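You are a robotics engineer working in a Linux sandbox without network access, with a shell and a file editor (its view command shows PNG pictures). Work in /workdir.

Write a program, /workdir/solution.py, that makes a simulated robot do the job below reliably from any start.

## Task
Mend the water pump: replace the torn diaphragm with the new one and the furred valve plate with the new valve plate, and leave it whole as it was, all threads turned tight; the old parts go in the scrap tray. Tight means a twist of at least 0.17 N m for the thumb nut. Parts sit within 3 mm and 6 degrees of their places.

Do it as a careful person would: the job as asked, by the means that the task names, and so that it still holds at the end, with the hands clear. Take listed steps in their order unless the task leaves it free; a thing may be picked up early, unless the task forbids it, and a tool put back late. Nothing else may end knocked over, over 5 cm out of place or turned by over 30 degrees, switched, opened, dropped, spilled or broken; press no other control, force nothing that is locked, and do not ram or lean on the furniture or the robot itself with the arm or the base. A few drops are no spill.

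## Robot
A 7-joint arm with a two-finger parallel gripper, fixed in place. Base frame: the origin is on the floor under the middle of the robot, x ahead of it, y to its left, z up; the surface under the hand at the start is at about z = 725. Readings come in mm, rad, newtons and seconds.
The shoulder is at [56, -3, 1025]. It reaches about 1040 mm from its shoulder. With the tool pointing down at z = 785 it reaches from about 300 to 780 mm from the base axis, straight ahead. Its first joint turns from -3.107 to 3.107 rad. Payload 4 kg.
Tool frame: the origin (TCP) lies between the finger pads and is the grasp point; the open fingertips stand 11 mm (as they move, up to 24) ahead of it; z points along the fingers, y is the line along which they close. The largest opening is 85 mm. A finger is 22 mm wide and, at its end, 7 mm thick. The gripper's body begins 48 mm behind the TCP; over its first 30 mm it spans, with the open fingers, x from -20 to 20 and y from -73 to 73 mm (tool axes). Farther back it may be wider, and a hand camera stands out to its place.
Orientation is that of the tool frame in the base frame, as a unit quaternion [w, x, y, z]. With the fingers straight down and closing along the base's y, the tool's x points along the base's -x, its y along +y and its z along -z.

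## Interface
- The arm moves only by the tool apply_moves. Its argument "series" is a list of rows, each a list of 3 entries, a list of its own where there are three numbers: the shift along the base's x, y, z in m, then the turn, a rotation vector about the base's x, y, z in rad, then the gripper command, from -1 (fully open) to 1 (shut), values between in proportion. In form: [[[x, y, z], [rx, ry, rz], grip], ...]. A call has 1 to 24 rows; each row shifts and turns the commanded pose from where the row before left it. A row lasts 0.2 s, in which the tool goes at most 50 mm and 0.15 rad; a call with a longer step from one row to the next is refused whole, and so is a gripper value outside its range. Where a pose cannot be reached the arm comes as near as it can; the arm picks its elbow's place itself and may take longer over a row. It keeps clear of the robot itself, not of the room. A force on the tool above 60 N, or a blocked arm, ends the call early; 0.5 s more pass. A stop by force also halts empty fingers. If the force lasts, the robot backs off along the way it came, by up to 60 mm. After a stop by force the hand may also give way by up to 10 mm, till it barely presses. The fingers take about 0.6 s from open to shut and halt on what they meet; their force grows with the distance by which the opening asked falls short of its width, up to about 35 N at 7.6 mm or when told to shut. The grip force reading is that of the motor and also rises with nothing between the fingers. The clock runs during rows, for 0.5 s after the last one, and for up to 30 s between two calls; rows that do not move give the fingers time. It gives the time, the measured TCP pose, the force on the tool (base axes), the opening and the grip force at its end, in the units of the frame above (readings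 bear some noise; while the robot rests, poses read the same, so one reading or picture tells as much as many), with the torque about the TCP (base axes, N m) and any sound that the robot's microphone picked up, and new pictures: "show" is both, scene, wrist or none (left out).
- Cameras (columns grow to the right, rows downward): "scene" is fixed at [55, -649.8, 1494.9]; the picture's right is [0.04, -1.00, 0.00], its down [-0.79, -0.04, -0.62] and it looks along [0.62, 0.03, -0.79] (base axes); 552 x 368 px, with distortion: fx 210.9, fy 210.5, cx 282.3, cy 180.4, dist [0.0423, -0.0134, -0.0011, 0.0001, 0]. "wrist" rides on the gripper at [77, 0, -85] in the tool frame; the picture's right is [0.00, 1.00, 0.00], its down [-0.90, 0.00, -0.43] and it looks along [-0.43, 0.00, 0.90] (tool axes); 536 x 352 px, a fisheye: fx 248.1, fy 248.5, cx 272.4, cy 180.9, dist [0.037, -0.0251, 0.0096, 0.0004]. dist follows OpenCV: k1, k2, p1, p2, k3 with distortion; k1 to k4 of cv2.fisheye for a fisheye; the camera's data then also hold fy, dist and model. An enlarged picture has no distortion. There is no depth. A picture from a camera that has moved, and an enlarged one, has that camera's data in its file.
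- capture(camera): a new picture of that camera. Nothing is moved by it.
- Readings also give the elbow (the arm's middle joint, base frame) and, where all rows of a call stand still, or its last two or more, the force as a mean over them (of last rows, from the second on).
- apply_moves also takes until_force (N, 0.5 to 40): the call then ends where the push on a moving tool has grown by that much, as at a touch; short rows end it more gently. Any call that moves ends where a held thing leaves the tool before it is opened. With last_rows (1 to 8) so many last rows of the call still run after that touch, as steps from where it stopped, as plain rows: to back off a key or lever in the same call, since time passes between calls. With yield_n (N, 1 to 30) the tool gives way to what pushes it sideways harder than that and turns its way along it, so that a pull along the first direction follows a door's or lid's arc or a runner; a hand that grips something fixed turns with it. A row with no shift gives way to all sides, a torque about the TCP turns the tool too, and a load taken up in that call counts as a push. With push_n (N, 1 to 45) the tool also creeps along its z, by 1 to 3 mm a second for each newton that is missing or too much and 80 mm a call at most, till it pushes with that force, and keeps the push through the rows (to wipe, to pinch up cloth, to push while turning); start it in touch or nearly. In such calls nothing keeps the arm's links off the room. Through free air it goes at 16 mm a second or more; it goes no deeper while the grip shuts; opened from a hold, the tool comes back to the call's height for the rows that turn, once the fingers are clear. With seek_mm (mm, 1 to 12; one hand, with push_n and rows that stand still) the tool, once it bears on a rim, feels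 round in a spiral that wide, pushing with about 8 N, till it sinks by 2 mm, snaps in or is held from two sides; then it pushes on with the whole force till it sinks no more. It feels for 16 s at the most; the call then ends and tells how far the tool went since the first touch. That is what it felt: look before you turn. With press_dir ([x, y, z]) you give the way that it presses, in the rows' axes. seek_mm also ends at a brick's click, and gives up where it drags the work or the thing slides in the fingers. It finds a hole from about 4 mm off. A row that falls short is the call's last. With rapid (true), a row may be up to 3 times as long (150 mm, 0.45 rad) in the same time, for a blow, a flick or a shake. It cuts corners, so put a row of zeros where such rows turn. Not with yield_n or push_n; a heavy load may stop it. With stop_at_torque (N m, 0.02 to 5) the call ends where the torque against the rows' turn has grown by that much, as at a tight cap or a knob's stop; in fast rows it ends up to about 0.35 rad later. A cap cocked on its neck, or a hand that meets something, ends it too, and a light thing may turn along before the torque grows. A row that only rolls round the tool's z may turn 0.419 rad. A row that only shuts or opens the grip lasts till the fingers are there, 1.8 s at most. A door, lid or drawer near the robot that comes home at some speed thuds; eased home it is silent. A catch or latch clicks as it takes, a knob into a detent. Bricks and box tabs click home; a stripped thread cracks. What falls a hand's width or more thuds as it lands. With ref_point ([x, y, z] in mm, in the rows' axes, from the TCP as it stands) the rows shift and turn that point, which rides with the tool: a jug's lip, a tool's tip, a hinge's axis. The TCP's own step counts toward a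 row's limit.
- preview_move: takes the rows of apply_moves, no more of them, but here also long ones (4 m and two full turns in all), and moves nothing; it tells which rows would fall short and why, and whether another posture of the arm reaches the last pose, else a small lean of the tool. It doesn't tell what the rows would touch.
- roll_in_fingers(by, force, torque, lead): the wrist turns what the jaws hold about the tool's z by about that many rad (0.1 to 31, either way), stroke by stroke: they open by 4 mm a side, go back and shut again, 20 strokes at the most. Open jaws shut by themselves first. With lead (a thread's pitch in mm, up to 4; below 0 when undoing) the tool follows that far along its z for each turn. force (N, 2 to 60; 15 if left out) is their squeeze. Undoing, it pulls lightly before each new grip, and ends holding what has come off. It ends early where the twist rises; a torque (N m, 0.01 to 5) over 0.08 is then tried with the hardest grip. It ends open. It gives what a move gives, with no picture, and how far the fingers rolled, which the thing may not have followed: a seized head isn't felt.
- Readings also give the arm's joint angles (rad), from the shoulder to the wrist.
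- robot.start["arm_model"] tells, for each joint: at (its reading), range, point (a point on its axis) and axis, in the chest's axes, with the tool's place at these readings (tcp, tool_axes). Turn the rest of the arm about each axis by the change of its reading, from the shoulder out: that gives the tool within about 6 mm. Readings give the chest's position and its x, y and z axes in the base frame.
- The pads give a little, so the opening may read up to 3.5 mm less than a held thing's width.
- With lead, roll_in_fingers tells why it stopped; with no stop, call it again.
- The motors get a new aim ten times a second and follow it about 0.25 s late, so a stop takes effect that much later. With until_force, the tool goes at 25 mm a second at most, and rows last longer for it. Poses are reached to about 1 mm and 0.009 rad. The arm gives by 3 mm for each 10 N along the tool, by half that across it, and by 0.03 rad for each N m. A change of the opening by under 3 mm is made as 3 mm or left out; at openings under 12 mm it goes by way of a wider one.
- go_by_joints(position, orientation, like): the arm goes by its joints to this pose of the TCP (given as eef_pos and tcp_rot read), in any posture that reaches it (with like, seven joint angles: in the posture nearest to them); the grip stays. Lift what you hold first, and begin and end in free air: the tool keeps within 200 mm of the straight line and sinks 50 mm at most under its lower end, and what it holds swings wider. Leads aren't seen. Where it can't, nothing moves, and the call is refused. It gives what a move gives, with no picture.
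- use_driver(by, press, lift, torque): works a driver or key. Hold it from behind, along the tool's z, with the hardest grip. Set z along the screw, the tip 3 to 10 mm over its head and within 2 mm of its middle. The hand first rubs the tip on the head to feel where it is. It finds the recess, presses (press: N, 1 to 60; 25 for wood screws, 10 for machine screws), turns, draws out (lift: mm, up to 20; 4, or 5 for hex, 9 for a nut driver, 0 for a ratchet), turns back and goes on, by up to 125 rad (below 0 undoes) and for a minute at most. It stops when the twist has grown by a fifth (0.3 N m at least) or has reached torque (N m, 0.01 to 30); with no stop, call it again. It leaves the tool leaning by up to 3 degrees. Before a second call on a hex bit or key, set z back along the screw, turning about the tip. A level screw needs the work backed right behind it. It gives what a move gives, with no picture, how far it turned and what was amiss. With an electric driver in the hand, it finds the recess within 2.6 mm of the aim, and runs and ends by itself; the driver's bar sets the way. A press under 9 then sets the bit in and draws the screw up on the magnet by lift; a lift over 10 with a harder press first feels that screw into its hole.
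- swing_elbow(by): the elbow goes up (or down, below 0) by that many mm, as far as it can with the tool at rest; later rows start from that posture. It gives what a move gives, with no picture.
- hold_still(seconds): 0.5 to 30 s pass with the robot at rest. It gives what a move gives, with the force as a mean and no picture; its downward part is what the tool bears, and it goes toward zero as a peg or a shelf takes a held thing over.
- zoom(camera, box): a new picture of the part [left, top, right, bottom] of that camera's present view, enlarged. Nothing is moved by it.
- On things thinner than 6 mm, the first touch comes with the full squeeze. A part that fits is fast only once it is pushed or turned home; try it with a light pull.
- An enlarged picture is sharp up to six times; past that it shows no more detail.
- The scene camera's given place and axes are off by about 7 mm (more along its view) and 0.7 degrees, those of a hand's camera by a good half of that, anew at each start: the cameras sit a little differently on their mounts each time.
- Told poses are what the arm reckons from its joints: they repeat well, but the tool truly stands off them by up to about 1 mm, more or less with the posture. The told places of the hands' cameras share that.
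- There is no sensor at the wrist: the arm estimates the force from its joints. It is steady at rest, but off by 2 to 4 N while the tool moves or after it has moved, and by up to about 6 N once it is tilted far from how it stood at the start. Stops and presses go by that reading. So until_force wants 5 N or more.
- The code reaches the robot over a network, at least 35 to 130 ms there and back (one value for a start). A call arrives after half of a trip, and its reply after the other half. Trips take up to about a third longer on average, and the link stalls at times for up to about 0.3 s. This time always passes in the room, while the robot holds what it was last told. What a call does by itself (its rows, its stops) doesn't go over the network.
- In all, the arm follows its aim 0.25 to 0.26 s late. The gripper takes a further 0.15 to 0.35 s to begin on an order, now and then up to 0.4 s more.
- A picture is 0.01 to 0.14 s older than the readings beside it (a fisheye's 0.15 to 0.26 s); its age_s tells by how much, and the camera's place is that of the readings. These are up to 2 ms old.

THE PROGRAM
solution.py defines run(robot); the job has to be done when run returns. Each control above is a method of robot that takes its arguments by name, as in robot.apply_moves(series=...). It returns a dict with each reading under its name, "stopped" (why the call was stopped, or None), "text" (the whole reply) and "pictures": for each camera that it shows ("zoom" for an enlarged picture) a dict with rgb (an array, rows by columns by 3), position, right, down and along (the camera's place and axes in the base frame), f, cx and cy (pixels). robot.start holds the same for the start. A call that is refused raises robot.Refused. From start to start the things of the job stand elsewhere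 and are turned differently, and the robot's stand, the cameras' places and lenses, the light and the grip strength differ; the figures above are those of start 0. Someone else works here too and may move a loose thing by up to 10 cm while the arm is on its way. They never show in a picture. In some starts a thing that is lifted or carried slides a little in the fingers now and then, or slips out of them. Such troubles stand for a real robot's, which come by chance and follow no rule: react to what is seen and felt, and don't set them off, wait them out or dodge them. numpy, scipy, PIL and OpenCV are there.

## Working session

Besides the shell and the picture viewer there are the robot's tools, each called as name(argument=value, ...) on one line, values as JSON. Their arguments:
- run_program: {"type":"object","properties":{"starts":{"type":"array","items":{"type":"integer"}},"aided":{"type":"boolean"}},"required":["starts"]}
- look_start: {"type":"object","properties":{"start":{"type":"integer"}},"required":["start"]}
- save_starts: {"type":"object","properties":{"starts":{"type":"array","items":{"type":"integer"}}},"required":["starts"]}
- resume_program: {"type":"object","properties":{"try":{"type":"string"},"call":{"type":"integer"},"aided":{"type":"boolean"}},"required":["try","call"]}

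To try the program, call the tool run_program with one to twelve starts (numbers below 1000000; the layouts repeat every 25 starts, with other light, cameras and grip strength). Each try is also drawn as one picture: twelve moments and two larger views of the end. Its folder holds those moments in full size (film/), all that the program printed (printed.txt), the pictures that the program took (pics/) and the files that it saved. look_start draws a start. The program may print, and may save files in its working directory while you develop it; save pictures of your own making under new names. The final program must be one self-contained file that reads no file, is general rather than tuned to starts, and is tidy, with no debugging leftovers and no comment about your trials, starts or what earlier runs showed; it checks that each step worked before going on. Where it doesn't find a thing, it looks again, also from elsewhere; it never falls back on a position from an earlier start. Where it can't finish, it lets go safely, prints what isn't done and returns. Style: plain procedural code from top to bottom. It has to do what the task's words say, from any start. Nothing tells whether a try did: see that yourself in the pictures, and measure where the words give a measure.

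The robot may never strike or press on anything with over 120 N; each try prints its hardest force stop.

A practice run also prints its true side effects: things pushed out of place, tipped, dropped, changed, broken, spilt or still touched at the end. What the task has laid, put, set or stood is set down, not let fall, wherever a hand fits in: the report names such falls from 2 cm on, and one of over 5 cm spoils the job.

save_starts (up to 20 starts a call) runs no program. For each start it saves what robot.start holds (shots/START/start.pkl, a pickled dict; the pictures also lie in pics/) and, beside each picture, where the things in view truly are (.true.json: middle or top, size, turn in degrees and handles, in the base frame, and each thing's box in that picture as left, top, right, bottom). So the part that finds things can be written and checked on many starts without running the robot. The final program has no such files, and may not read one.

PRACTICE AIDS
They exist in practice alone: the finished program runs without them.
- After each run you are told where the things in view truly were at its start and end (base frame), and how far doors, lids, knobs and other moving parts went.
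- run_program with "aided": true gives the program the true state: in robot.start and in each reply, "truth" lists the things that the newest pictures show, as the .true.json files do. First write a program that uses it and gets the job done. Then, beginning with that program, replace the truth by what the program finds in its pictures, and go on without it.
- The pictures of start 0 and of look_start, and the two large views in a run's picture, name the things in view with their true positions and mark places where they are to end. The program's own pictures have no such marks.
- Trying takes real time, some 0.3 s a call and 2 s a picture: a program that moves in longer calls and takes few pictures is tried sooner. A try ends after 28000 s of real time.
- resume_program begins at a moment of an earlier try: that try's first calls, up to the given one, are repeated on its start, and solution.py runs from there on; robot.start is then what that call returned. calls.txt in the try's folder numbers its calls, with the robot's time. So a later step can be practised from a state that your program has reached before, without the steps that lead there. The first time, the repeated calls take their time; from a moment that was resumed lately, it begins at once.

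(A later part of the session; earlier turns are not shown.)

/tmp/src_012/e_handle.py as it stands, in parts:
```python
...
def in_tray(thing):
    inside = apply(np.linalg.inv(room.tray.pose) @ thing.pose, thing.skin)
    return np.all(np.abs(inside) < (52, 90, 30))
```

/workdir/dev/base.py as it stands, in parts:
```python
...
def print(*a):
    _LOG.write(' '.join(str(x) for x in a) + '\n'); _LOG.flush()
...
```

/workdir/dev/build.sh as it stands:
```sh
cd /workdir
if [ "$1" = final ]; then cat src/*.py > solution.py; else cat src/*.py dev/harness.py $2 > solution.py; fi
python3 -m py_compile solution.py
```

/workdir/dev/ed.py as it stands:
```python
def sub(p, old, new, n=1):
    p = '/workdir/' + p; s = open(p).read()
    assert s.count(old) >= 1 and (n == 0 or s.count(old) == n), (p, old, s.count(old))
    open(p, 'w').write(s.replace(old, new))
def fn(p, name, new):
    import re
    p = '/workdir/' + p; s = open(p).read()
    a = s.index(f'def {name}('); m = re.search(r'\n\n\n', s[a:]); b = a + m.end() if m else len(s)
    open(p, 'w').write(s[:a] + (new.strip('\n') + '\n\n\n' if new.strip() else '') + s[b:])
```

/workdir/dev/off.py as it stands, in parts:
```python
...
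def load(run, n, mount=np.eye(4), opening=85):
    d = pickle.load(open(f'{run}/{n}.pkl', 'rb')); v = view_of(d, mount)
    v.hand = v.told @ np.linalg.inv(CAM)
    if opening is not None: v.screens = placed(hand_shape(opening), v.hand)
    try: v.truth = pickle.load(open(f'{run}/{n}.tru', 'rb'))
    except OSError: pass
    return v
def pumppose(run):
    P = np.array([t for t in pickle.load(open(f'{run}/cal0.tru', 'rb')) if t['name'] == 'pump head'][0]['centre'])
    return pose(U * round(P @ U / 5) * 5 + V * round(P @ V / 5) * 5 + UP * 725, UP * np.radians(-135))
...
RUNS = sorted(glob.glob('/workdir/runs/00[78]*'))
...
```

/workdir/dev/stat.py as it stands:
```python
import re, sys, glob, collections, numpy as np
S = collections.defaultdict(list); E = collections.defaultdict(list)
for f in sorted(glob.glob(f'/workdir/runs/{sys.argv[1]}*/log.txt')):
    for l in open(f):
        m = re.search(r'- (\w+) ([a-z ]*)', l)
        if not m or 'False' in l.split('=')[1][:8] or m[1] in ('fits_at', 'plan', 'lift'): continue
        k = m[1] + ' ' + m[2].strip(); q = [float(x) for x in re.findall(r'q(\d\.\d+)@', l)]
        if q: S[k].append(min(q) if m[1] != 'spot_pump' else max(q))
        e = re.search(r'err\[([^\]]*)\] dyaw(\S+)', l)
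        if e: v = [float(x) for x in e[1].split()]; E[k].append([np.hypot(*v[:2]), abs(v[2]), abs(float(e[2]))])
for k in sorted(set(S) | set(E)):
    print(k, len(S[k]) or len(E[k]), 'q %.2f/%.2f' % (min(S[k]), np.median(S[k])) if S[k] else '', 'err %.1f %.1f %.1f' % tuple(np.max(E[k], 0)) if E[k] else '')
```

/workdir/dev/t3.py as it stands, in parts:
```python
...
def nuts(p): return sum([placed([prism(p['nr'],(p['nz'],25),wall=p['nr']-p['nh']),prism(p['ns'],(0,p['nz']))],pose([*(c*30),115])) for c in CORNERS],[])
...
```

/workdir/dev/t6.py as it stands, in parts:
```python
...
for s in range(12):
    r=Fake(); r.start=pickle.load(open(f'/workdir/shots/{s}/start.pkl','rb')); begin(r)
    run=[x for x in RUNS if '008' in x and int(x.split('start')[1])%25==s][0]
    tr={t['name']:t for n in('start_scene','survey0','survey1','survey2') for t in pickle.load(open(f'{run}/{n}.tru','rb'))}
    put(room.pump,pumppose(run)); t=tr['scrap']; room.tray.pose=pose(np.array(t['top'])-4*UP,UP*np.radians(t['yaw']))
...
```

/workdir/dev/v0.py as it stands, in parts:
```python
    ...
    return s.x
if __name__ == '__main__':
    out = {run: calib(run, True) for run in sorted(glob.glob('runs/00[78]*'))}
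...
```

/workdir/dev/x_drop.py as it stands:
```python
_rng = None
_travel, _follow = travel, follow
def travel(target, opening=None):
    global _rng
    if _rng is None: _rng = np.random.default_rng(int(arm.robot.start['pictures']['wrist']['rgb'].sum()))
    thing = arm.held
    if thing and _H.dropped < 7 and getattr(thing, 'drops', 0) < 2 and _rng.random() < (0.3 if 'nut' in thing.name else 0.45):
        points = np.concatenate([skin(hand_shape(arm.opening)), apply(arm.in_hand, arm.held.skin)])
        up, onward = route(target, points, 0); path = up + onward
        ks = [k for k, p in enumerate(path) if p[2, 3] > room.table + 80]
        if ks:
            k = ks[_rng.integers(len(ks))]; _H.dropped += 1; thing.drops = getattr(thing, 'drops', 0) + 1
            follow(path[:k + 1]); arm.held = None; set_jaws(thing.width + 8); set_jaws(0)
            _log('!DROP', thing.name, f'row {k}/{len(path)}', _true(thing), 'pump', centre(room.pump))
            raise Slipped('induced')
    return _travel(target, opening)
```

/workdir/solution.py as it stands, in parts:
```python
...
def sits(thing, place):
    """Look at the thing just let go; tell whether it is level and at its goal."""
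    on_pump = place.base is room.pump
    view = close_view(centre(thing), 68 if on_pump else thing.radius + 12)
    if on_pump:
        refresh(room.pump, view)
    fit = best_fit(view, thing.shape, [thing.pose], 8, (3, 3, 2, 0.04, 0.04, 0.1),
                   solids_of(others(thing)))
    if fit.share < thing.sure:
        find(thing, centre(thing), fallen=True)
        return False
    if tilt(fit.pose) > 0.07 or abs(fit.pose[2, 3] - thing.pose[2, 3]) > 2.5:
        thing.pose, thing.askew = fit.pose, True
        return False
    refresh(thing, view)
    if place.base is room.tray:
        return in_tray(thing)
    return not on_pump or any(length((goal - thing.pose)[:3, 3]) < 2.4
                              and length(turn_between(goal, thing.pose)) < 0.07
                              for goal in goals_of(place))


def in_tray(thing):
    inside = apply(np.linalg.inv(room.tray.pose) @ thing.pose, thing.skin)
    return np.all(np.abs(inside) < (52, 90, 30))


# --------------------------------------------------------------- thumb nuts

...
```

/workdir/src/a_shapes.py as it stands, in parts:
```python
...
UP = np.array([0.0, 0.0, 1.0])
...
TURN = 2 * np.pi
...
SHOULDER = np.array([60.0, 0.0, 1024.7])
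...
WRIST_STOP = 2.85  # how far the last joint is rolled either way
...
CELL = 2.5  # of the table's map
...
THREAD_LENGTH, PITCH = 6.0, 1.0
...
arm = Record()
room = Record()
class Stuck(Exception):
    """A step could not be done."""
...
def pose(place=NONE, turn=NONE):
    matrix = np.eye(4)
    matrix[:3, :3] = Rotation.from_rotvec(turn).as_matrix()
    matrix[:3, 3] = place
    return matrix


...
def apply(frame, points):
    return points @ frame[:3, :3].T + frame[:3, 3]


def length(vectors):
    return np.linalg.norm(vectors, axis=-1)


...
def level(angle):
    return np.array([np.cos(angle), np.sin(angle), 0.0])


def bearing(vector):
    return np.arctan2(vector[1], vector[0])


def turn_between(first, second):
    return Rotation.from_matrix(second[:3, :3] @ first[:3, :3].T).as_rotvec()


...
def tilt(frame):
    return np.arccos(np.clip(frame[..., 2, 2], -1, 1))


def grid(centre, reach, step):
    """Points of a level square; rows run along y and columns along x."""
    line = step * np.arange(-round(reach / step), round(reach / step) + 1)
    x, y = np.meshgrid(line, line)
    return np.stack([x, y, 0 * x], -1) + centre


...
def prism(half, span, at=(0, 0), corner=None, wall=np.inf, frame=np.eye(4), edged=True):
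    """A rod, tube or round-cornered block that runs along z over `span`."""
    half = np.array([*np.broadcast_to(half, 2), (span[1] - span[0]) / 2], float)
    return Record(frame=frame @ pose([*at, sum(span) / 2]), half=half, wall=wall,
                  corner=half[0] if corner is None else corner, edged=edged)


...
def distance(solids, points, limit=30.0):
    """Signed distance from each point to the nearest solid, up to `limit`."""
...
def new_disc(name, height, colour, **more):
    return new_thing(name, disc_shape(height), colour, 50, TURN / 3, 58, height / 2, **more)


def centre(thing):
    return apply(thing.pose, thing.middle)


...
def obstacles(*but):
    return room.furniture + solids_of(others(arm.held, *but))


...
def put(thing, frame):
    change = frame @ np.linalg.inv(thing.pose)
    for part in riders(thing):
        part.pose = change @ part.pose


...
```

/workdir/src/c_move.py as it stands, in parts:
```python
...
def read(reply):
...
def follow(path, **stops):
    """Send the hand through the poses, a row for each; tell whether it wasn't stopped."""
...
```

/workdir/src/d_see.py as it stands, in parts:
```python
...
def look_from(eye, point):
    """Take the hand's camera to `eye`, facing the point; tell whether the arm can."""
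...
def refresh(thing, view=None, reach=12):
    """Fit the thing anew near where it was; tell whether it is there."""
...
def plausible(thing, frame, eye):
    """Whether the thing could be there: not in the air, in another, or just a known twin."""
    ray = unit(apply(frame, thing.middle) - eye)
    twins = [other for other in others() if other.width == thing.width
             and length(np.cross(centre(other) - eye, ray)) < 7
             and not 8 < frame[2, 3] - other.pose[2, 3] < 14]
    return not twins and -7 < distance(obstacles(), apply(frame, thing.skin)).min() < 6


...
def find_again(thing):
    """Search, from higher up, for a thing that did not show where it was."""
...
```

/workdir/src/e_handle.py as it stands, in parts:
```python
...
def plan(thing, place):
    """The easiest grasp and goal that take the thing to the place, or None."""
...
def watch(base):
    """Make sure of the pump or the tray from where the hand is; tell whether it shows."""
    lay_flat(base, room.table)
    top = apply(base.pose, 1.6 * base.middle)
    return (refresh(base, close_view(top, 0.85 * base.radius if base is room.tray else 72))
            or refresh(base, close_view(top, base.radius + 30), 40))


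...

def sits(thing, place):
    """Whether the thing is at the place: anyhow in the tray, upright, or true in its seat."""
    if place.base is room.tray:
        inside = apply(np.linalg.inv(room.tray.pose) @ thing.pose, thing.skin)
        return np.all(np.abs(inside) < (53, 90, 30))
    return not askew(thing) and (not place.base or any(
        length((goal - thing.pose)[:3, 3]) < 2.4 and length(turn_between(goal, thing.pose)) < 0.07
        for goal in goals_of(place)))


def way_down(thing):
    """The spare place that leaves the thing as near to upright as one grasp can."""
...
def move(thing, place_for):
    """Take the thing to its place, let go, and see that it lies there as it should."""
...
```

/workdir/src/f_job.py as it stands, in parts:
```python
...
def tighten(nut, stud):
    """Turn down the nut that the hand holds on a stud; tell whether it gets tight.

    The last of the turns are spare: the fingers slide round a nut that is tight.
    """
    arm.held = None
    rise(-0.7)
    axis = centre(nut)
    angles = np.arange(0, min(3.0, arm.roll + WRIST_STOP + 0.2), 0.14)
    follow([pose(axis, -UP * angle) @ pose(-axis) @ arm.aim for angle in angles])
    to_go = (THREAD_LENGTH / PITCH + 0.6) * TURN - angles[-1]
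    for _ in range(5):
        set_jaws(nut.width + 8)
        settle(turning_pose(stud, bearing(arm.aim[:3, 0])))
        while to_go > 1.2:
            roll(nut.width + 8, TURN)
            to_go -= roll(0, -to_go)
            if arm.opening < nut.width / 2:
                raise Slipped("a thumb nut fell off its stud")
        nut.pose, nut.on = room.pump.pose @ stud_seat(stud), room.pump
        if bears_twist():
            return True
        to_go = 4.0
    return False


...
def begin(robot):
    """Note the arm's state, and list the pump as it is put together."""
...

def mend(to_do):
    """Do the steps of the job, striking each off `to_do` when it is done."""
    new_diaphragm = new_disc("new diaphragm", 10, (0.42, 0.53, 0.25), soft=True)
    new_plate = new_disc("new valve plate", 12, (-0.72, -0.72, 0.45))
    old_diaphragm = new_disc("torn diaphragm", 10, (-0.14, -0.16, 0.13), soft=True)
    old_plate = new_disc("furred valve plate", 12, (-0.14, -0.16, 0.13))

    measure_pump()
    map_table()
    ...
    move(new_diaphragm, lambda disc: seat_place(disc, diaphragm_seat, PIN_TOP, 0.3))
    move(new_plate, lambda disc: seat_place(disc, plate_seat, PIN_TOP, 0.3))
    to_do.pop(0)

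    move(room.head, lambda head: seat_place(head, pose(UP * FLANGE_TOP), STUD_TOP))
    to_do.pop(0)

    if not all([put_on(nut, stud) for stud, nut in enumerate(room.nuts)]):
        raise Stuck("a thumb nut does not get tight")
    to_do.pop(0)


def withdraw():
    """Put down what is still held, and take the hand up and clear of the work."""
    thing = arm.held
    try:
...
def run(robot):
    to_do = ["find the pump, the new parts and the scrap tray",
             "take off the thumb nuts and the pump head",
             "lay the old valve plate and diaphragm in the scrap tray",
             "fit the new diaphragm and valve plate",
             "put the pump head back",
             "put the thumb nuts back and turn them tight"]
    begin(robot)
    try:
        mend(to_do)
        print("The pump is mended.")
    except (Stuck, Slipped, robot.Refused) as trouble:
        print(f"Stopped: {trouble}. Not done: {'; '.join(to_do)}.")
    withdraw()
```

```bash
cd /workdir && cat > /tmp/e.py <<'EOF'
exec(open('/workdir/dev/ed.py').read())
A, B, C, D, E, F = ('src/' + n + '.py' for n in 'a_shapes b_fit c_move d_see e_handle f_job'.split())
sub(D, 'and not 8 < frame[2, 3] - other.pose[2, 3] < 14]', 'and (other.name == thing.name or other.on is not room.pump)]')
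sub(F, 'arm.roll + WRIST_STOP + 0.2', 'arm.roll + WRIST_STOP')
fn(F, 'roll', '''
def swivel(point, by, step):
    """Poses of the hand as it turns round the upright through the point."""
    return [pose(point, UP * by * part) @ pose(-point) @ arm.aim
            for part in np.linspace(0, 1, int(abs(by) / step) + 2)]


def roll(opening, by):
    """Set the jaws, then roll by up to `by`, as far as the wrist goes; give how far."""
    by = np.clip(by, -WRIST_STOP - arm.roll, WRIST_STOP - arm.roll)
    arm.asked = opening
    quick, slow = (swivel(arm.aim[:3, 3], by, step) for step in (0.41, 0.14))
    try:
        free = follow(quick + quick[-1:] * 3)
    except arm.robot.Refused:  # long rows are taken only right round the tool's axis
        free = follow(slow)
    if not free:
        raise Stuck("the hand met something while turning a thumb nut")
    for _ in range(4):
        if length(turn_between(arm.hand, arm.aim)) < 0.06:
            break
        follow([arm.aim])
    return abs(by)
''')
sub(F, '''    axis = centre(nut)
    angles = np.arange(0, min(3.0, arm.roll + WRIST_STOP), 0.14)
    follow([pose(axis, -UP * angle) @ pose(-axis) @ arm.aim for angle in angles])
    to_go = (THREAD_LENGTH / PITCH + 0.6) * TURN - angles[-1]
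''', '''    first_turn = min(3.0, arm.roll + WRIST_STOP)
    follow(swivel(centre(nut), -first_turn, 0.14))
    to_go = (THREAD_LENGTH / PITCH + 0.6) * TURN - first_turn
''')
sub(F, '''def mend(to_do):''', '''def check_scrap(disc):
    """See that the disc still lies in the tray, and lay it back if it doesn't."""
    place = centre(disc)
    look_from(place - 60 * level(bearing(place - SHOULDER)) + UP * 240, place)
    if not watch(room.tray):
        find_again(room.tray)
    if not refresh(disc):
        find_again(disc)
    if not in_tray(disc):
        move(disc, tray_place)


def mend(to_do):''')
sub(F, '''        raise Stuck("a thumb nut does not get tight")
    to_do.pop(0)
''', '''        raise Stuck("a thumb nut does not get tight")
    to_do.pop(0)

    check_scrap(old_plate)
    check_scrap(old_diaphragm)
    to_do.pop(0)
''')
sub(F, '''turn them tight"]''', '''turn them tight",
             "see that the old parts still lie in the scrap tray"]''')
sub(E, '''        inside = apply(np.linalg.inv(room.tray.pose) @ thing.pose, thing.skin)
        return np.all(np.abs(inside) < (53, 90, 30))
''', '''        return in_tray(thing)
''')
sub(E, 'def sits(', '''def in_tray(thing):
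    inside = apply(np.linalg.inv(room.tray.pose) @ thing.pose, thing.skin)
    return np.all(np.abs(inside) < (53, 90, 30))


def sits(''')
EOF
python3 /tmp/e.py && cat > dev/t7.py <<'EOF'
exec(open('/workdir/dev/off.py').read())
class Fake: pass
def scene(s):
    r = Fake(); r.start = pickle.load(open(f'/workdir/shots/{s}/start.pkl', 'rb')); begin(r)
    run = [x for x in RUNS if '008' in x and int(x.split('start')[1]) % 25 == s][0]
    tr = {t['name']: t for n in ('start_scene', 'survey0', 'survey1', 'survey2') for t in pickle.load(open(f'{run}/{n}.tru', 'rb'))}
    put(room.pump, pumppose(run)); t = tr['scrap']; room.tray.pose = pose(np.array(t['top']) - 4 * UP, UP * np.radians(t['yaw']))
    m = cv2.imread(f'/workdir/runs/012_start{50 + s}/map.png'); room.space = m[..., 0] / 2.; room.top = m[..., 1] > 0; room.cells = grid(room.pump.pose[:3, 3], 550, CELL)
    pts = room.cells[m[..., 2] > 0]; c = pts.mean(0); u = np.linalg.svd(pts - c, full_matrices=False)[2][1]; u *= np.sign(u @ U)
    room.furniture.append(prism((20, 220), (0, 300), (20, 0), corner=0.5, frame=pose(c - 26 * u, UP * bearing(u)) @ pose(turn=[0, 0.44, 0])))
def drop_at(thing, xy, slope, heading):
    turn = pose(turn=UP * heading) @ pose(turn=[slope, 0, 0]) @ pose(-thing.middle)
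    for z in np.arange(725, 760, 0.25):
        f = pose([*xy, z]) @ turn
        if distance(obstacles(thing), apply(f, thing.skin)).min() > 0: return f
if __name__ == '__main__':
    rng = np.random.default_rng(int(sys.argv[1])); kind, slope = sys.argv[2], float(sys.argv[3])
    for s in range(12):
        scene(s); out = []
        th = room.nuts[0] if kind == 'nut' else new_disc('d', 10, None); th.on = None
        while len(out) < 5:
            xy = room.pump.pose[:2, 3] + rng.normal(0, 130, 2); k = np.unravel_index(length(room.cells[..., :2] - xy).argmin(), room.top.shape)
            f = drop_at(th, xy, slope, rng.uniform(0, TURN)) if room.top[k] else None
            if f is None: continue
            th.pose = f; t0 = time.time()
            try:
                pl = way_down(th); c = plan(th, pl); out.append(f'{np.degrees(tilt(pl.frames[0])):.0f}:{180 - np.degrees(tilt(f @ c.grasp)):.0f}>{180 - np.degrees(tilt(c.goal @ c.grasp)):.0f}{"E" * int(abs(c.grasp[2, 1]) > .5)} {time.time() - t0:.0f}s')
            except Stuck: out.append(f'STUCK u{(centre(th) - centre(room.pump)) @ U:.0f} v{(centre(th) - centre(room.pump)) @ V:.0f} {time.time() - t0:.0f}s')
        print(s, ' | '.join(out), flush=True)
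EOF
(OMP_NUM_THREADS=1 timeout 550 python3 dev/t7.py 0 nut 1.31 > /tmp/o1 2>&1 &  OMP_NUM_THREADS=1 timeout 280 python3 dev/t7.py 1 nut 3.1415 > /tmp/o2 2>&1; OMP_NUM_THREADS=1 timeout 260 python3 dev/t7.py 1 disc 3.1415 > /tmp/o3 2>&1; wait); tail -n 14 /tmp/o1 /tmp/o2 /tmp/o3
```

```text
==> /tmp/o1 <==
0 75:20>20 2s | 0:35>40 0s | 75:0>0 1s | 0:35>40 0s | 9:24>47 2s
1 9:24>47 1s | 0:35>40 0s | 0:35>40 0s | 0:35>40 0s | 0:40>35 0s
2 9:24>47 1s | 0:35>40 0s | 0:35>40 0s | STUCK u53 v-5 9s | 0:35>40 0s
3 75:14>14 1s | 75:15>15 1s | 0:25>50 0s | 75:10>10 1s | 75:18>18 1s
4 0:35>40 0s | 0:40>35 0s | 0:35>40 0s | 0:35>40 0s | 0:35>40 0s
5 0:35>40 0s | 75:5>5 3s | 0:35>40 0s | 75:21>21 1s | 9:24>47 2s
6 9:24>47 1s | 0:35>40 0s | 0:35>40 0s | 0:35>40 0s | 75:5>5 1s
7 9:20>46 2s | 0:30>45 1s | 9:20>46 1s | 9:15>51 0s | 0:35>40 0s
8 9:24>47 1s | 0:35>40 0s | 75:21>21 4s | 0:35>40 0s | STUCK u-165 v-185 11s
9 0:25>50 0s | 0:30>45 0s | 0:35>40 0s | STUCK u111 v-329 5s | 75:25>25 4s
10 0:35>40 0s | 9:15>51 2s | 9:24>47 2s | 0:30>45 0s | 0:35>40 0s
11 0:35>40 0s | 0:30>45 0s | 0:35>40 0s | 75:18>18 3s | 0:35>40 0s

==> /tmp/o2 <==
0 109:35>36 4s | 109:35>36 4s | 92:55>33 5s | 109:35>36 5s | 92:55>33 4s
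1 92:55>33 4s | 109:35>36 4s | 109:35>36 4s | 92:60>28 5s | 109:35>36 4s
2 109:35>36 4s | 109:50>24 7s | 109:35>36 5s | 109:35>36 4s | 92:55>33 3s
3 109:35>36 4s | 92:55>33 4s | 180:0>0 7s | 109:35>36 5s | 109:35>36 4s
4 92:55>33 4s | 109:35>36 4s | 109:35>36 4s | 92:55>33 5s | 109:35>36 4s
5 92:55>33 6s | 92:55>33 5s | 109:35>36 4s | 92:55>33 6s | 92:55>33 4s
6 92:55>33 5s | 92:55>33 4s | 109:35>36 4s | STUCK u67 v-64 8s | 109:35>36 4s
7 109:30>41 3s | 92:55>33 3s | 92:55>33 4s | 109:35>36 3s | 109:35>36 4s
8 109:35>36 4s | 92:55>33 5s | 92:55>33 4s | 109:35>36 3s | 109:35>36 3s
9 109:35>36 3s | 109:35>36 4s | 92:55>33 5s | 109:35>36 4s | 109:35>36 4s
10 92:55>33 5s | 109:35>36 3s | 109:35>36 3s | 109:30>41 5s | 92:55>33 5s
11 92:55>33 5s | 109:35>36 4s | 180:5>5 8s | 109:35>36 4s | 109:35>36 5s

==> /tmp/o3 <==
0 90:45>45 1s | 90:45>45 1s | 90:45>45 1s | 90:45>45 1s | 90:45>45 1s
1 90:45>45 1s | 90:45>45 1s | 90:45>45 1s | 90:45>45 1s | 90:45>45 1s
2 STUCK u108 v14 9s | 90:45>45 1s | 90:45>45 1s | 180:5>5 8s | 90:45>45 1s
3 90:40>50 1s | 90:45>45 1s | 90:45>47 1s | 90:45>45 1s | 90:50>48 1s
4 90:45>45 1s | 90:45>45 1s | 90:45>47 1s | 90:45>45 1s | 90:45>45 1s
5 90:45>45 1s | 90:45>45 1s | 90:45>45 1s | 107:35>40 2s | 90:45>45 1s
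6 107:30>48 3s | 90:45>45 1s | 90:60>41 2s | 90:45>45 1s | 90:45>45 1s
7 90:45>45 1s | 124:20>39 4s | 90:45>45 1s | 90:45>45 1s | 90:45>47 1s
8 90:45>45 1s | 90:40>50 1s | 90:50>48 1s | 90:45>47 1s | 90:45>47 1s
9 90:45>45 1s | 90:45>45 1s | 90:45>45 1s | 90:45>45 1s | 90:45>45 1s
10 90:45>45 1s | 90:45>45 1s | 90:45>47 1s | 90:45>47 1s | 90:45>45 1s
11 90:55>45 1s | 90:45>45 1s | 90:45>45 1s | 90:45>47 1s | 90:50>48 1s
```

```bash
cd /workdir
sh dev/build.sh dev dev/x_drop.py
```

```text
(no output)
```

run_program(starts=[75,51,77,53,79,80,81,82,58,84,85,86], aided=true)

```text
start 75: the program ran to its end; ended at 999 s after 465 calls; force stops 1, the hardest at 60 N; side effects: none; picture: runs/013_start75/film.png
truly, at the start (base frame, mm): new diaphragm middle [389.0, -599.0, 730.0], turned -156.0 degrees; new valve plate middle [450.0, -671.0, 731.0], turned -175.0 degrees; pump head middle [470.0, -499.0, 832.0], turned -135.0 degrees; thumb nut middle [470.0, -456.0, 852.0], turned -135.0 degrees; thumb nut middle [513.0, -499.0, 852.0], turned -135.0 degrees; thumb nut middle [428.0, -499.0, 852.0], turned -135.0 degrees; thumb nut middle [470.0, -541.0, 852.0], turned -135.0 degrees; scrap top [258.0, -711.0, 729.0], turned -135.0 degrees; pump motor middle [470.0, -499.0, 788.0], turned -135.0 degrees
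truly, at the end (base frame, mm): new diaphragm middle [470.0, -499.0, 812.0], turned -135.0 degrees; new valve plate middle [507.0, -590.0, 731.0], turned 161.0 degrees; pump head middle [635.0, -254.0, 750.0], turned -120.0 degrees; thumb nut middle [600.0, -372.0, 737.0], turned 74.0 degrees; thumb nut middle [440.0, -324.0, 737.0], turned -111.0 degrees; thumb nut middle [522.0, -303.0, 737.0], turned 90.0 degrees; thumb nut middle [295.0, -472.0, 737.0], turned -96.0 degrees; torn diaphragm middle [271.0, -723.0, 734.0], turned -79.0 degrees; furred valve plate middle [222.0, -675.0, 735.0], turned -135.0 degrees; scrap top [258.0, -711.0, 729.0], turned -135.0 degrees; pump motor middle [470.0, -499.0, 788.0], turned -135.0 degrees; leaflet middle [606.0, -813.0, 858.0], turned -139.0 degrees; scrap tray middle [258.0, -711.0, 739.0], turned -135.0 degrees
Stopped: the new valve plate could not be brought to its place. Not done: fit the new diaphragm and valve plate; put the pump head back; put the thumb nuts back and turn them tight; see that the old parts still lie in the scrap tray.

start 51: the program ran to its end; ended at 705 s after 516 calls; force stops 0; side effects: none; picture: runs/013_start51/film.png
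truly, at the start (base frame, mm): new diaphragm middle [252.0, -616.0, 730.0], turned -115.0 degrees; new valve plate middle [193.0, -519.0, 731.0], turned -74.0 degrees; pump head middle [364.0, -534.0, 832.0], turned -135.0 degrees; thumb nut middle [364.0, -491.0, 852.0], turned -135.0 degrees; thumb nut middle [407.0, -534.0, 852.0], turned -135.0 degrees; thumb nut middle [322.0, -534.0, 852.0], turned -135.0 degrees; thumb nut middle [364.0, -576.0, 852.0], turned -135.0 degrees; scrap top [152.0, -746.0, 729.0], turned -135.0 degrees
truly, at the end (base frame, mm): new diaphragm middle [252.0, -616.0, 730.0], turned -115.0 degrees; new valve plate middle [193.0, -519.0, 731.0], turned -74.0 degrees; pump head middle [364.0, -534.0, 832.0], turned -135.0 degrees; thumb nut middle [512.0, -427.0, 736.0], turned -137.0 degrees; thumb nut middle [407.0, -534.0, 852.0], turned -135.0 degrees; thumb nut middle [322.0, -534.0, 852.0], turned -135.0 degrees; thumb nut middle [364.0, -576.0, 852.0], turned -135.0 degrees; scrap top [152.0, -746.0, 729.0], turned -135.0 degrees; pump motor middle [364.0, -534.0, 788.0], turned -135.0 degrees; leaflet middle [512.0, -759.0, 858.0], turned -124.0 degrees; red pipe middle [712.0, -186.0, 763.0], turned -135.0 degrees; pressure gauge middle [756.0, -230.0, 753.0], turned -135.0 degrees; red pipe middle [674.0, -148.0, 763.0], turned -135.0 degrees
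Stopped: the thumb nut could not be brought to its place. Not done: take off the thumb nuts and the pump head; lay the old valve plate and diaphragm in the scrap tray; fit the new diaphragm and valve plate; put the pump head back; put the thumb nuts back and turn them tight; see that the old parts still lie in the scrap tray.

start 77: the program ran to its end; ended at 873 s after 348 calls; force stops 0; side effects: wp old valves was dropped, not set down; picture: runs/013_start77/film.png
truly, at the start (base frame, mm): new diaphragm middle [216.0, -585.0, 730.0], turned 72.0 degrees; new valve plate middle [177.0, -472.0, 731.0], turned -108.0 degrees; pump head middle [329.0, -499.0, 832.0], turned -135.0 degrees; thumb nut middle [329.0, -456.0, 852.0], turned -135.0 degrees; thumb nut middle [371.0, -499.0, 852.0], turned -135.0 degrees; thumb nut middle [286.0, -499.0, 852.0], turned -135.0 degrees; thumb nut middle [329.0, -541.0, 852.0], turned -135.0 degrees; scrap top [117.0, -711.0, 729.0], turned -135.0 degrees
truly, at the end (base frame, mm): new diaphragm middle [214.0, -587.0, 730.0], turned 72.0 degrees; new valve plate middle [175.0, -468.0, 731.0], turned -111.0 degrees; pump head middle [580.0, -349.0, 750.0], turned -120.0 degrees; thumb nut middle [457.0, -370.0, 737.0], turned 143.0 degrees; thumb nut middle [392.0, -309.0, 737.0], turned -92.0 degrees; thumb nut middle [519.0, -457.0, 737.0], turned -162.0 degrees; thumb nut middle [309.0, -322.0, 737.0], turned -36.0 degrees; torn diaphragm middle [329.0, -499.0, 812.0], turned -135.0 degrees; furred valve plate middle [185.0, -542.0, 736.0], turned 20.0 degrees; scrap top [117.0, -711.0, 729.0], turned -135.0 degrees; pump motor middle [329.0, -499.0, 788.0], turned -135.0 degrees
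Stopped: the arm's way is blocked. Not done: lay the old valve plate and diaphragm in the scrap tray; fit the new diaphragm and valve plate; put the pump head back; put the thumb nuts back and turn them tight; see that the old parts still lie in the scrap tray.

start 53: the program ran to its end; ended at 826 s after 315 calls; force stops 0; side effects: none; picture: runs/013_start53/film.png
truly, at the start (base frame, mm): new diaphragm middle [188.0, -549.0, 730.0], turned 49.0 degrees; new valve plate middle [560.0, -361.0, 731.0], turned 155.0 degrees; pump head middle [435.0, -463.0, 832.0], turned -135.0 degrees; thumb nut middle [435.0, -421.0, 852.0], turned -135.0 degrees; thumb nut middle [477.0, -463.0, 852.0], turned -135.0 degrees; thumb nut middle [392.0, -463.0, 852.0], turned -135.0 degrees; thumb nut middle [435.0, -506.0, 852.0], turned -135.0 degrees; scrap top [330.0, -673.0, 729.0], turned 97.0 degrees; pump motor middle [435.0, -463.0, 788.0], turned -135.0 degrees
truly, at the end (base frame, mm): new diaphragm middle [188.0, -549.0, 730.0], turned 49.0 degrees; new valve plate middle [560.0, -361.0, 731.0], turned 155.0 degrees; pump head middle [593.0, -224.0, 750.0], turned -120.0 degrees; thumb nut middle [257.0, -441.0, 737.0], turned -169.0 degrees; thumb nut middle [489.0, -291.0, 737.0], turned 173.0 degrees; thumb nut middle [290.0, -365.0, 737.0], turned -124.0 degrees; thumb nut middle [405.0, -289.0, 737.0], turned 102.0 degrees; torn diaphragm middle [436.0, -464.0, 812.0], turned -131.0 degrees; furred valve plate middle [313.0, -676.0, 735.0], turned -157.0 degrees; scrap top [330.0, -673.0, 729.0], turned 97.0 degrees; pump motor middle [435.0, -463.0, 788.0], turned -135.0 degrees
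Stopped: the arm's way is blocked. Not done: lay the old valve plate and diaphragm in the scrap tray; fit the new diaphragm and valve plate; put the pump head back; put the thumb nuts back and turn them tight; see that the old parts still lie in the scrap tray.

start 79: the program ran to its end; ended at 1254 s after 478 calls; force stops 0; side effects: wp old valves was dropped, not set down; picture: runs/013_start79/film.png
truly, at the start (base frame, mm): new diaphragm middle [158.0, -595.0, 730.0], turned -156.0 degrees; new valve plate middle [249.0, -692.0, 731.0], turned 113.0 degrees; pump head middle [258.0, -499.0, 832.0], turned -135.0 degrees; thumb nut middle [258.0, -456.0, 852.0], turned -135.0 degrees; thumb nut middle [301.0, -499.0, 852.0], turned -135.0 degrees; thumb nut middle [216.0, -499.0, 852.0], turned -135.0 degrees; thumb nut middle [258.0, -541.0, 852.0], turned -135.0 degrees; scrap top [46.0, -711.0, 729.0], turned -135.0 degrees; pump motor middle [258.0, -499.0, 788.0], turned -135.0 degrees
truly, at the end (base frame, mm): new diaphragm middle [158.0, -595.0, 730.0], turned -157.0 degrees; new valve plate middle [249.0, -692.0, 731.0], turned 113.0 degrees; pump head middle [509.0, -418.0, 750.0], turned -135.0 degrees; thumb nut middle [391.0, -379.0, 737.0], turned 71.0 degrees; thumb nut middle [437.0, -519.0, 737.0], turned -159.0 degrees; thumb nut middle [299.0, -323.0, 737.0], turned 44.0 degrees; thumb nut middle [83.0, -469.0, 737.0], turned -128.0 degrees; torn diaphragm middle [258.0, -498.0, 812.0], turned -135.0 degrees; furred valve plate middle [118.0, -609.0, 738.0], turned 89.0 degrees; scrap top [46.0, -711.0, 729.0], turned -135.0 degrees; blue pipe middle [615.0, -66.0, 763.0], turned -135.0 degrees;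 red pipe middle [568.0, -112.0, 763.0], turned -135.0 degrees; blue pipe middle [653.0, -104.0, 763.0], turned -135.0 degrees; brass inlet cap middle [544.0, -14.0, 732.0], turned -135.0 degrees; red pipe middle [606.0, -151.0, 763.0], turned -135.0 degrees; parts board middle [629.0, -127.0, 735.0], turned -135.0 degrees
Stopped: the furred valve plate could not be brought to its place. Not done: lay the old valve plate and diaphragm in the scrap tray; fit the new diaphragm and valve plate; put the pump head back; put the thumb nuts back and turn them tight; see that the old parts still lie in the scrap tray.

start 80: the program ran to its end; ended at 1266 s after 499 calls; force stops 0; side effects: none; picture: runs/013_start80/film.png
truly, at the start (base frame, mm): new diaphragm middle [274.0, -629.0, 730.0], turned 30.0 degrees; new valve plate middle [429.0, -728.0, 731.0], turned -124.0 degrees; pump head middle [400.0, -569.0, 832.0], turned -135.0 degrees; thumb nut middle [400.0, -527.0, 852.0], turned -135.0 degrees; thumb nut middle [442.0, -569.0, 852.0], turned -135.0 degrees; thumb nut middle [357.0, -569.0, 852.0], turned -135.0 degrees; thumb nut middle [400.0, -612.0, 852.0], turned -135.0 degrees; scrap top [187.0, -781.0, 729.0], turned -135.0 degrees
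truly, at the end (base frame, mm): pump head middle [399.0, -570.0, 832.0], turned -134.0 degrees; thumb nut middle [399.0, -527.0, 852.0], turned 44.0 degrees; thumb nut middle [528.0, -445.0, 737.0], turned 26.0 degrees; thumb nut middle [229.0, -520.0, 737.0], turned 115.0 degrees; thumb nut middle [400.0, -612.0, 852.0], turned -81.0 degrees; torn diaphragm middle [200.0, -793.0, 734.0], turned -165.0 degrees; furred valve plate middle [152.0, -747.0, 735.0], turned -120.0 degrees; scrap top [187.0, -782.0, 729.0], turned -135.0 degrees; pump motor middle [399.0, -569.0, 788.0], turned -134.0 degrees; red pipe middle [709.0, -183.0, 763.0], turned -135.0 degrees; red pipe middle [747.0, -221.0, 763.0], turned -135.0 degrees; pressure gauge middle [791.0, -265.0, 753.0], turned -135.0 degrees
Stopped: the arm does not get to where it should. Not done: put the thumb nuts back and turn them tight; see that the old parts still lie in the scrap tray.

start 81: the program ran to its end; ended at 669 s after 232 calls; force stops 0; side effects: none; picture: runs/013_start81/film.png
truly, at the start (base frame, mm): new diaphragm middle [154.0, -634.0, 730.0], turned 168.0 degrees; new valve plate middle [183.0, -477.0, 731.0], turned 86.0 degrees; pump head middle [293.0, -534.0, 832.0], turned -135.0 degrees; thumb nut middle [293.0, -491.0, 852.0], turned -135.0 degrees; thumb nut middle [336.0, -534.0, 852.0], turned -135.0 degrees; thumb nut middle [251.0, -534.0, 852.0], turned -135.0 degrees; thumb nut middle [293.0, -576.0, 852.0], turned -135.0 degrees; scrap top [81.0, -746.0, 729.0], turned -135.0 degrees; pump motor middle [293.0, -534.0, 788.0], turned -135.0 degrees; scrap tray middle [81.0, -746.0, 739.0], turned -135.0 degrees
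truly, at the end (base frame, mm): new diaphragm middle [154.0, -634.0, 730.0], turned 168.0 degrees; new valve plate middle [183.0, -477.0, 731.0], turned 86.0 degrees; pump head middle [294.0, -534.0, 832.0], turned -135.0 degrees; thumb nut middle [421.0, -409.0, 737.0], turned -151.0 degrees; thumb nut middle [353.0, -344.0, 737.0], turned -50.0 degrees; thumb nut middle [472.0, -488.0, 736.0], turned 91.0 degrees; thumb nut middle [271.0, -357.0, 737.0], turned 78.0 degrees; scrap top [81.0, -746.0, 729.0], turned -135.0 degrees; pump motor middle [293.0, -534.0, 788.0], turned -135.0 degrees; leaflet middle [456.0, -764.0, 858.0], turned -123.0 degrees; pressure gauge middle [685.0, -230.0, 753.0], turned -135.0 degrees; red pipe middle [641.0, -186.0, 763.0], turned -135.0 degrees
Stopped: the arm does not get to where it should. Not done: take off the thumb nuts and the pump head; lay the old valve plate and diaphragm in the scrap tray; fit the new diaphragm and valve plate; put the pump head back; put the thumb nuts back and turn them tight; see that the old parts still lie in the scrap tray.

start 82: the program ran to its end; ended at 628 s after 273 calls; force stops 0; side effects: none; picture: runs/013_start82/film.png
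truly, at the start (base frame, mm): new diaphragm middle [286.0, -329.0, 730.0], turned 104.0 degrees; new valve plate middle [249.0, -522.0, 731.0], turned -60.0 degrees; pump head middle [400.0, -428.0, 832.0], turned -135.0 degrees; thumb nut middle [400.0, -385.0, 852.0], turned -135.0 degrees; thumb nut middle [442.0, -428.0, 852.0], turned -135.0 degrees; thumb nut middle [357.0, -428.0, 852.0], turned -135.0 degrees; thumb nut middle [400.0, -470.0, 852.0], turned -135.0 degrees; scrap top [187.0, -640.0, 729.0], turned -135.0 degrees; pump motor middle [400.0, -428.0, 788.0], turned -135.0 degrees; scrap tray middle [187.0, -640.0, 739.0], turned -135.0 degrees
truly, at the end (base frame, mm): new diaphragm middle [285.0, -330.0, 730.0], turned 104.0 degrees; new valve plate middle [249.0, -522.0, 731.0], turned -60.0 degrees; pump head middle [399.0, -428.0, 832.0], turned -135.0 degrees; thumb nut middle [527.0, -301.0, 737.0], turned 127.0 degrees; thumb nut middle [442.0, -428.0, 852.0], turned -135.0 degrees; thumb nut middle [357.0, -428.0, 852.0], turned -135.0 degrees; thumb nut middle [318.0, -306.0, 740.0], turned -39.0 degrees; scrap top [187.0, -640.0, 729.0], turned -135.0 degrees; pump motor middle [399.0, -428.0, 788.0], turned -135.0 degrees
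Stopped: the thumb nut could not be brought to its place. Not done: take off the thumb nuts and the pump head; lay the old valve plate and diaphragm in the scrap tray; fit the new diaphragm and valve plate; put the pump head back; put the thumb nuts back and turn them tight; see that the old parts still lie in the scrap tray.

start 58: the program ran to its end; ended at 704 s after 265 calls; force stops 0; side effects: none; picture: runs/013_start58/film.png
truly, at the start (base frame, mm): new diaphragm middle [349.0, -243.0, 730.0], turned 56.0 degrees; new valve plate middle [197.0, -677.0, 731.0], turned 168.0 degrees; pump head middle [329.0, -428.0, 832.0], turned -135.0 degrees; thumb nut middle [329.0, -385.0, 852.0], turned -135.0 degrees; thumb nut middle [371.0, -428.0, 852.0], turned -135.0 degrees; thumb nut middle [286.0, -428.0, 852.0], turned -135.0 degrees; thumb nut middle [329.0, -470.0, 852.0], turned -135.0 degrees; scrap top [110.0, -509.0, 729.0], turned 48.0 degrees; pump motor middle [329.0, -428.0, 788.0], turned -135.0 degrees
truly, at the end (base frame, mm): new diaphragm middle [349.0, -243.0, 730.0], turned 56.0 degrees; new valve plate middle [197.0, -677.0, 731.0], turned 168.0 degrees; pump head middle [328.0, -428.0, 832.0], turned -134.0 degrees; thumb nut middle [468.0, -316.0, 737.0], turned -152.0 degrees; thumb nut middle [296.0, -608.0, 737.0], turned 124.0 degrees; thumb nut middle [483.0, -356.0, 736.0], turned 34.0 degrees; thumb nut middle [504.0, -461.0, 737.0], turned 172.0 degrees; scrap top [110.0, -509.0, 729.0], turned 48.0 degrees; pump motor middle [328.0, -428.0, 788.0], turned -134.0 degrees; pressure gauge middle [721.0, -124.0, 753.0], turned -135.0 degrees; red pipe middle [677.0, -80.0, 763.0], turned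 -135.0 degrees; red pipe middle [639.0, -42.0, 763.0], turned -135.0 degrees
Stopped: the arm's way is blocked. Not done: take off the thumb nuts and the pump head; lay the old valve plate and diaphragm in the scrap tray; fit the new diaphragm and valve plate; put the pump head back; put the thumb nuts back and turn them tight; see that the old parts still lie in the scrap tray.

start 84: the program ran to its end; ended at 659 s after 242 calls; force stops 0; side effects: wp head is still touched; picture: runs/013_start84/film.png
truly, at the start (base frame, mm): new diaphragm middle [243.0, -601.0, 730.0], turned -38.0 degrees; new valve plate middle [102.0, -476.0, 731.0], turned 120.0 degrees; pump head middle [293.0, -463.0, 832.0], turned -135.0 degrees; thumb nut middle [293.0, -421.0, 852.0], turned -135.0 degrees; thumb nut middle [336.0, -463.0, 852.0], turned -135.0 degrees; thumb nut middle [251.0, -463.0, 852.0], turned -135.0 degrees; thumb nut middle [293.0, -506.0, 852.0], turned -135.0 degrees; scrap top [81.0, -675.0, 729.0], turned -135.0 degrees; red pipe middle [603.0, -77.0, 763.0], turned -135.0 degrees; red pipe middle [641.0, -115.0, 763.0], turned -135.0 degrees; pressure gauge middle [685.0, -159.0, 753.0], turned -135.0 degrees; blue pipe middle [650.0, -30.0, 763.0], turned -135.0 degrees
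truly, at the end (base frame, mm): new diaphragm middle [243.0, -601.0, 730.0], turned -38.0 degrees; new valve plate middle [102.0, -476.0, 731.0], turned 120.0 degrees; pump head middle [293.0, -463.0, 832.0], turned -136.0 degrees; thumb nut middle [428.0, -346.0, 737.0], turned -60.0 degrees; thumb nut middle [373.0, -283.0, 737.0], turned -170.0 degrees; thumb nut middle [490.0, -401.0, 737.0], turned 145.0 degrees; thumb nut middle [470.0, -483.0, 737.0], turned -145.0 degrees; scrap top [81.0, -675.0, 729.0], turned -135.0 degrees; pump motor middle [293.0, -463.0, 788.0], turned -135.0 degrees; leaflet middle [394.0, -771.0, 858.0], turned -140.0 degrees; scrap tray middle [81.0, -675.0, 739.0], turned -135.0 degrees
Stopped: the arm's way is blocked. Not done: take off the thumb nuts and the pump head; lay the old valve plate and diaphragm in the scrap tray; fit the new diaphragm and valve plate; put the pump head back; put the thumb nuts back and turn them tight; see that the old parts still lie in the scrap tray.

start 85: the program ran to its end; ended at 1993 s after 989 calls; force stops 0; side effects: wp nut0 was dropped, not set down; wp nut3 was dropped, not set down; wp nut1 was dropped, not set down; picture: runs/013_start85/film.png
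truly, at the start (base frame, mm): new diaphragm middle [169.0, -412.0, 730.0], turned -65.0 degrees; new valve plate middle [435.0, -492.0, 731.0], turned 122.0 degrees; pump head middle [364.0, -392.0, 832.0], turned -135.0 degrees; thumb nut middle [364.0, -350.0, 852.0], turned -135.0 degrees; thumb nut middle [407.0, -392.0, 852.0], turned -135.0 degrees; thumb nut middle [322.0, -392.0, 852.0], turned -135.0 degrees; thumb nut middle [364.0, -435.0, 852.0], turned -135.0 degrees; scrap top [152.0, -605.0, 729.0], turned -135.0 degrees
truly, at the end (base frame, mm): pump head middle [363.0, -393.0, 832.0], turned -134.0 degrees; thumb nut middle [362.0, -350.0, 852.0], turned -153.0 degrees; thumb nut middle [405.0, -392.0, 852.0], turned 136.0 degrees; thumb nut middle [320.0, -393.0, 852.0], turned 50.0 degrees; thumb nut middle [363.0, -435.0, 852.0], turned 128.0 degrees; torn diaphragm middle [117.0, -570.0, 734.0], turned -135.0 degrees; furred valve plate middle [164.0, -618.0, 735.0], turned -150.0 degrees; scrap top [152.0, -605.0, 729.0], turned -135.0 degrees; scrap tray middle [152.0, -605.0, 739.0], turned -135.0 degrees; pump motor middle [362.0, -393.0, 788.0], turned -134.0 degrees
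The pump is mended.

start 86: the program ran to its end; ended at 834 s after 308 calls; force stops 0; side effects: none; picture: runs/013_start86/film.png
truly, at the start (base frame, mm): new diaphragm middle [155.0, -452.0, 730.0], turned -78.0 degrees; new valve plate middle [334.0, -686.0, 731.0], turned 81.0 degrees; pump head middle [329.0, -499.0, 832.0], turned -135.0 degrees; thumb nut middle [329.0, -456.0, 852.0], turned -135.0 degrees; thumb nut middle [371.0, -499.0, 852.0], turned -135.0 degrees; thumb nut middle [286.0, -499.0, 852.0], turned -135.0 degrees; thumb nut middle [329.0, -541.0, 852.0], turned -135.0 degrees; scrap top [117.0, -711.0, 729.0], turned -135.0 degrees; red pipe middle [639.0, -112.0, 763.0], turned -135.0 degrees; red pipe middle [677.0, -151.0, 763.0], turned -135.0 degrees; pump motor middle [329.0, -499.0, 788.0], turned -135.0 degrees; blue pipe middle [685.0, -66.0, 763.0], turned -135.0 degrees
truly, at the end (base frame, mm): new diaphragm middle [155.0, -452.0, 730.0], turned -78.0 degrees; new valve plate middle [334.0, -686.0, 731.0], turned 81.0 degrees; pump head middle [502.0, -259.0, 750.0], turned -120.0 degrees; thumb nut middle [456.0, -374.0, 737.0], turned 155.0 degrees; thumb nut middle [389.0, -309.0, 737.0], turned -81.0 degrees; thumb nut middle [518.0, -428.0, 737.0], turned -149.0 degrees; thumb nut middle [306.0, -321.0, 737.0], turned -137.0 degrees; torn diaphragm middle [329.0, -499.0, 812.0], turned -135.0 degrees; furred valve plate middle [102.0, -699.0, 735.0], turned -168.0 degrees; scrap top [117.0, -711.0, 729.0], turned -135.0 degrees; pump motor middle [329.0, -499.0, 788.0], turned -135.0 degrees
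Stopped: the arm's way is blocked. Not done: lay the old valve plate and diaphragm in the scrap tray; fit the new diaphragm and valve plate; put the pump head back; put the thumb nuts back and turn them tight; see that the old parts still lie in the scrap tray.
```

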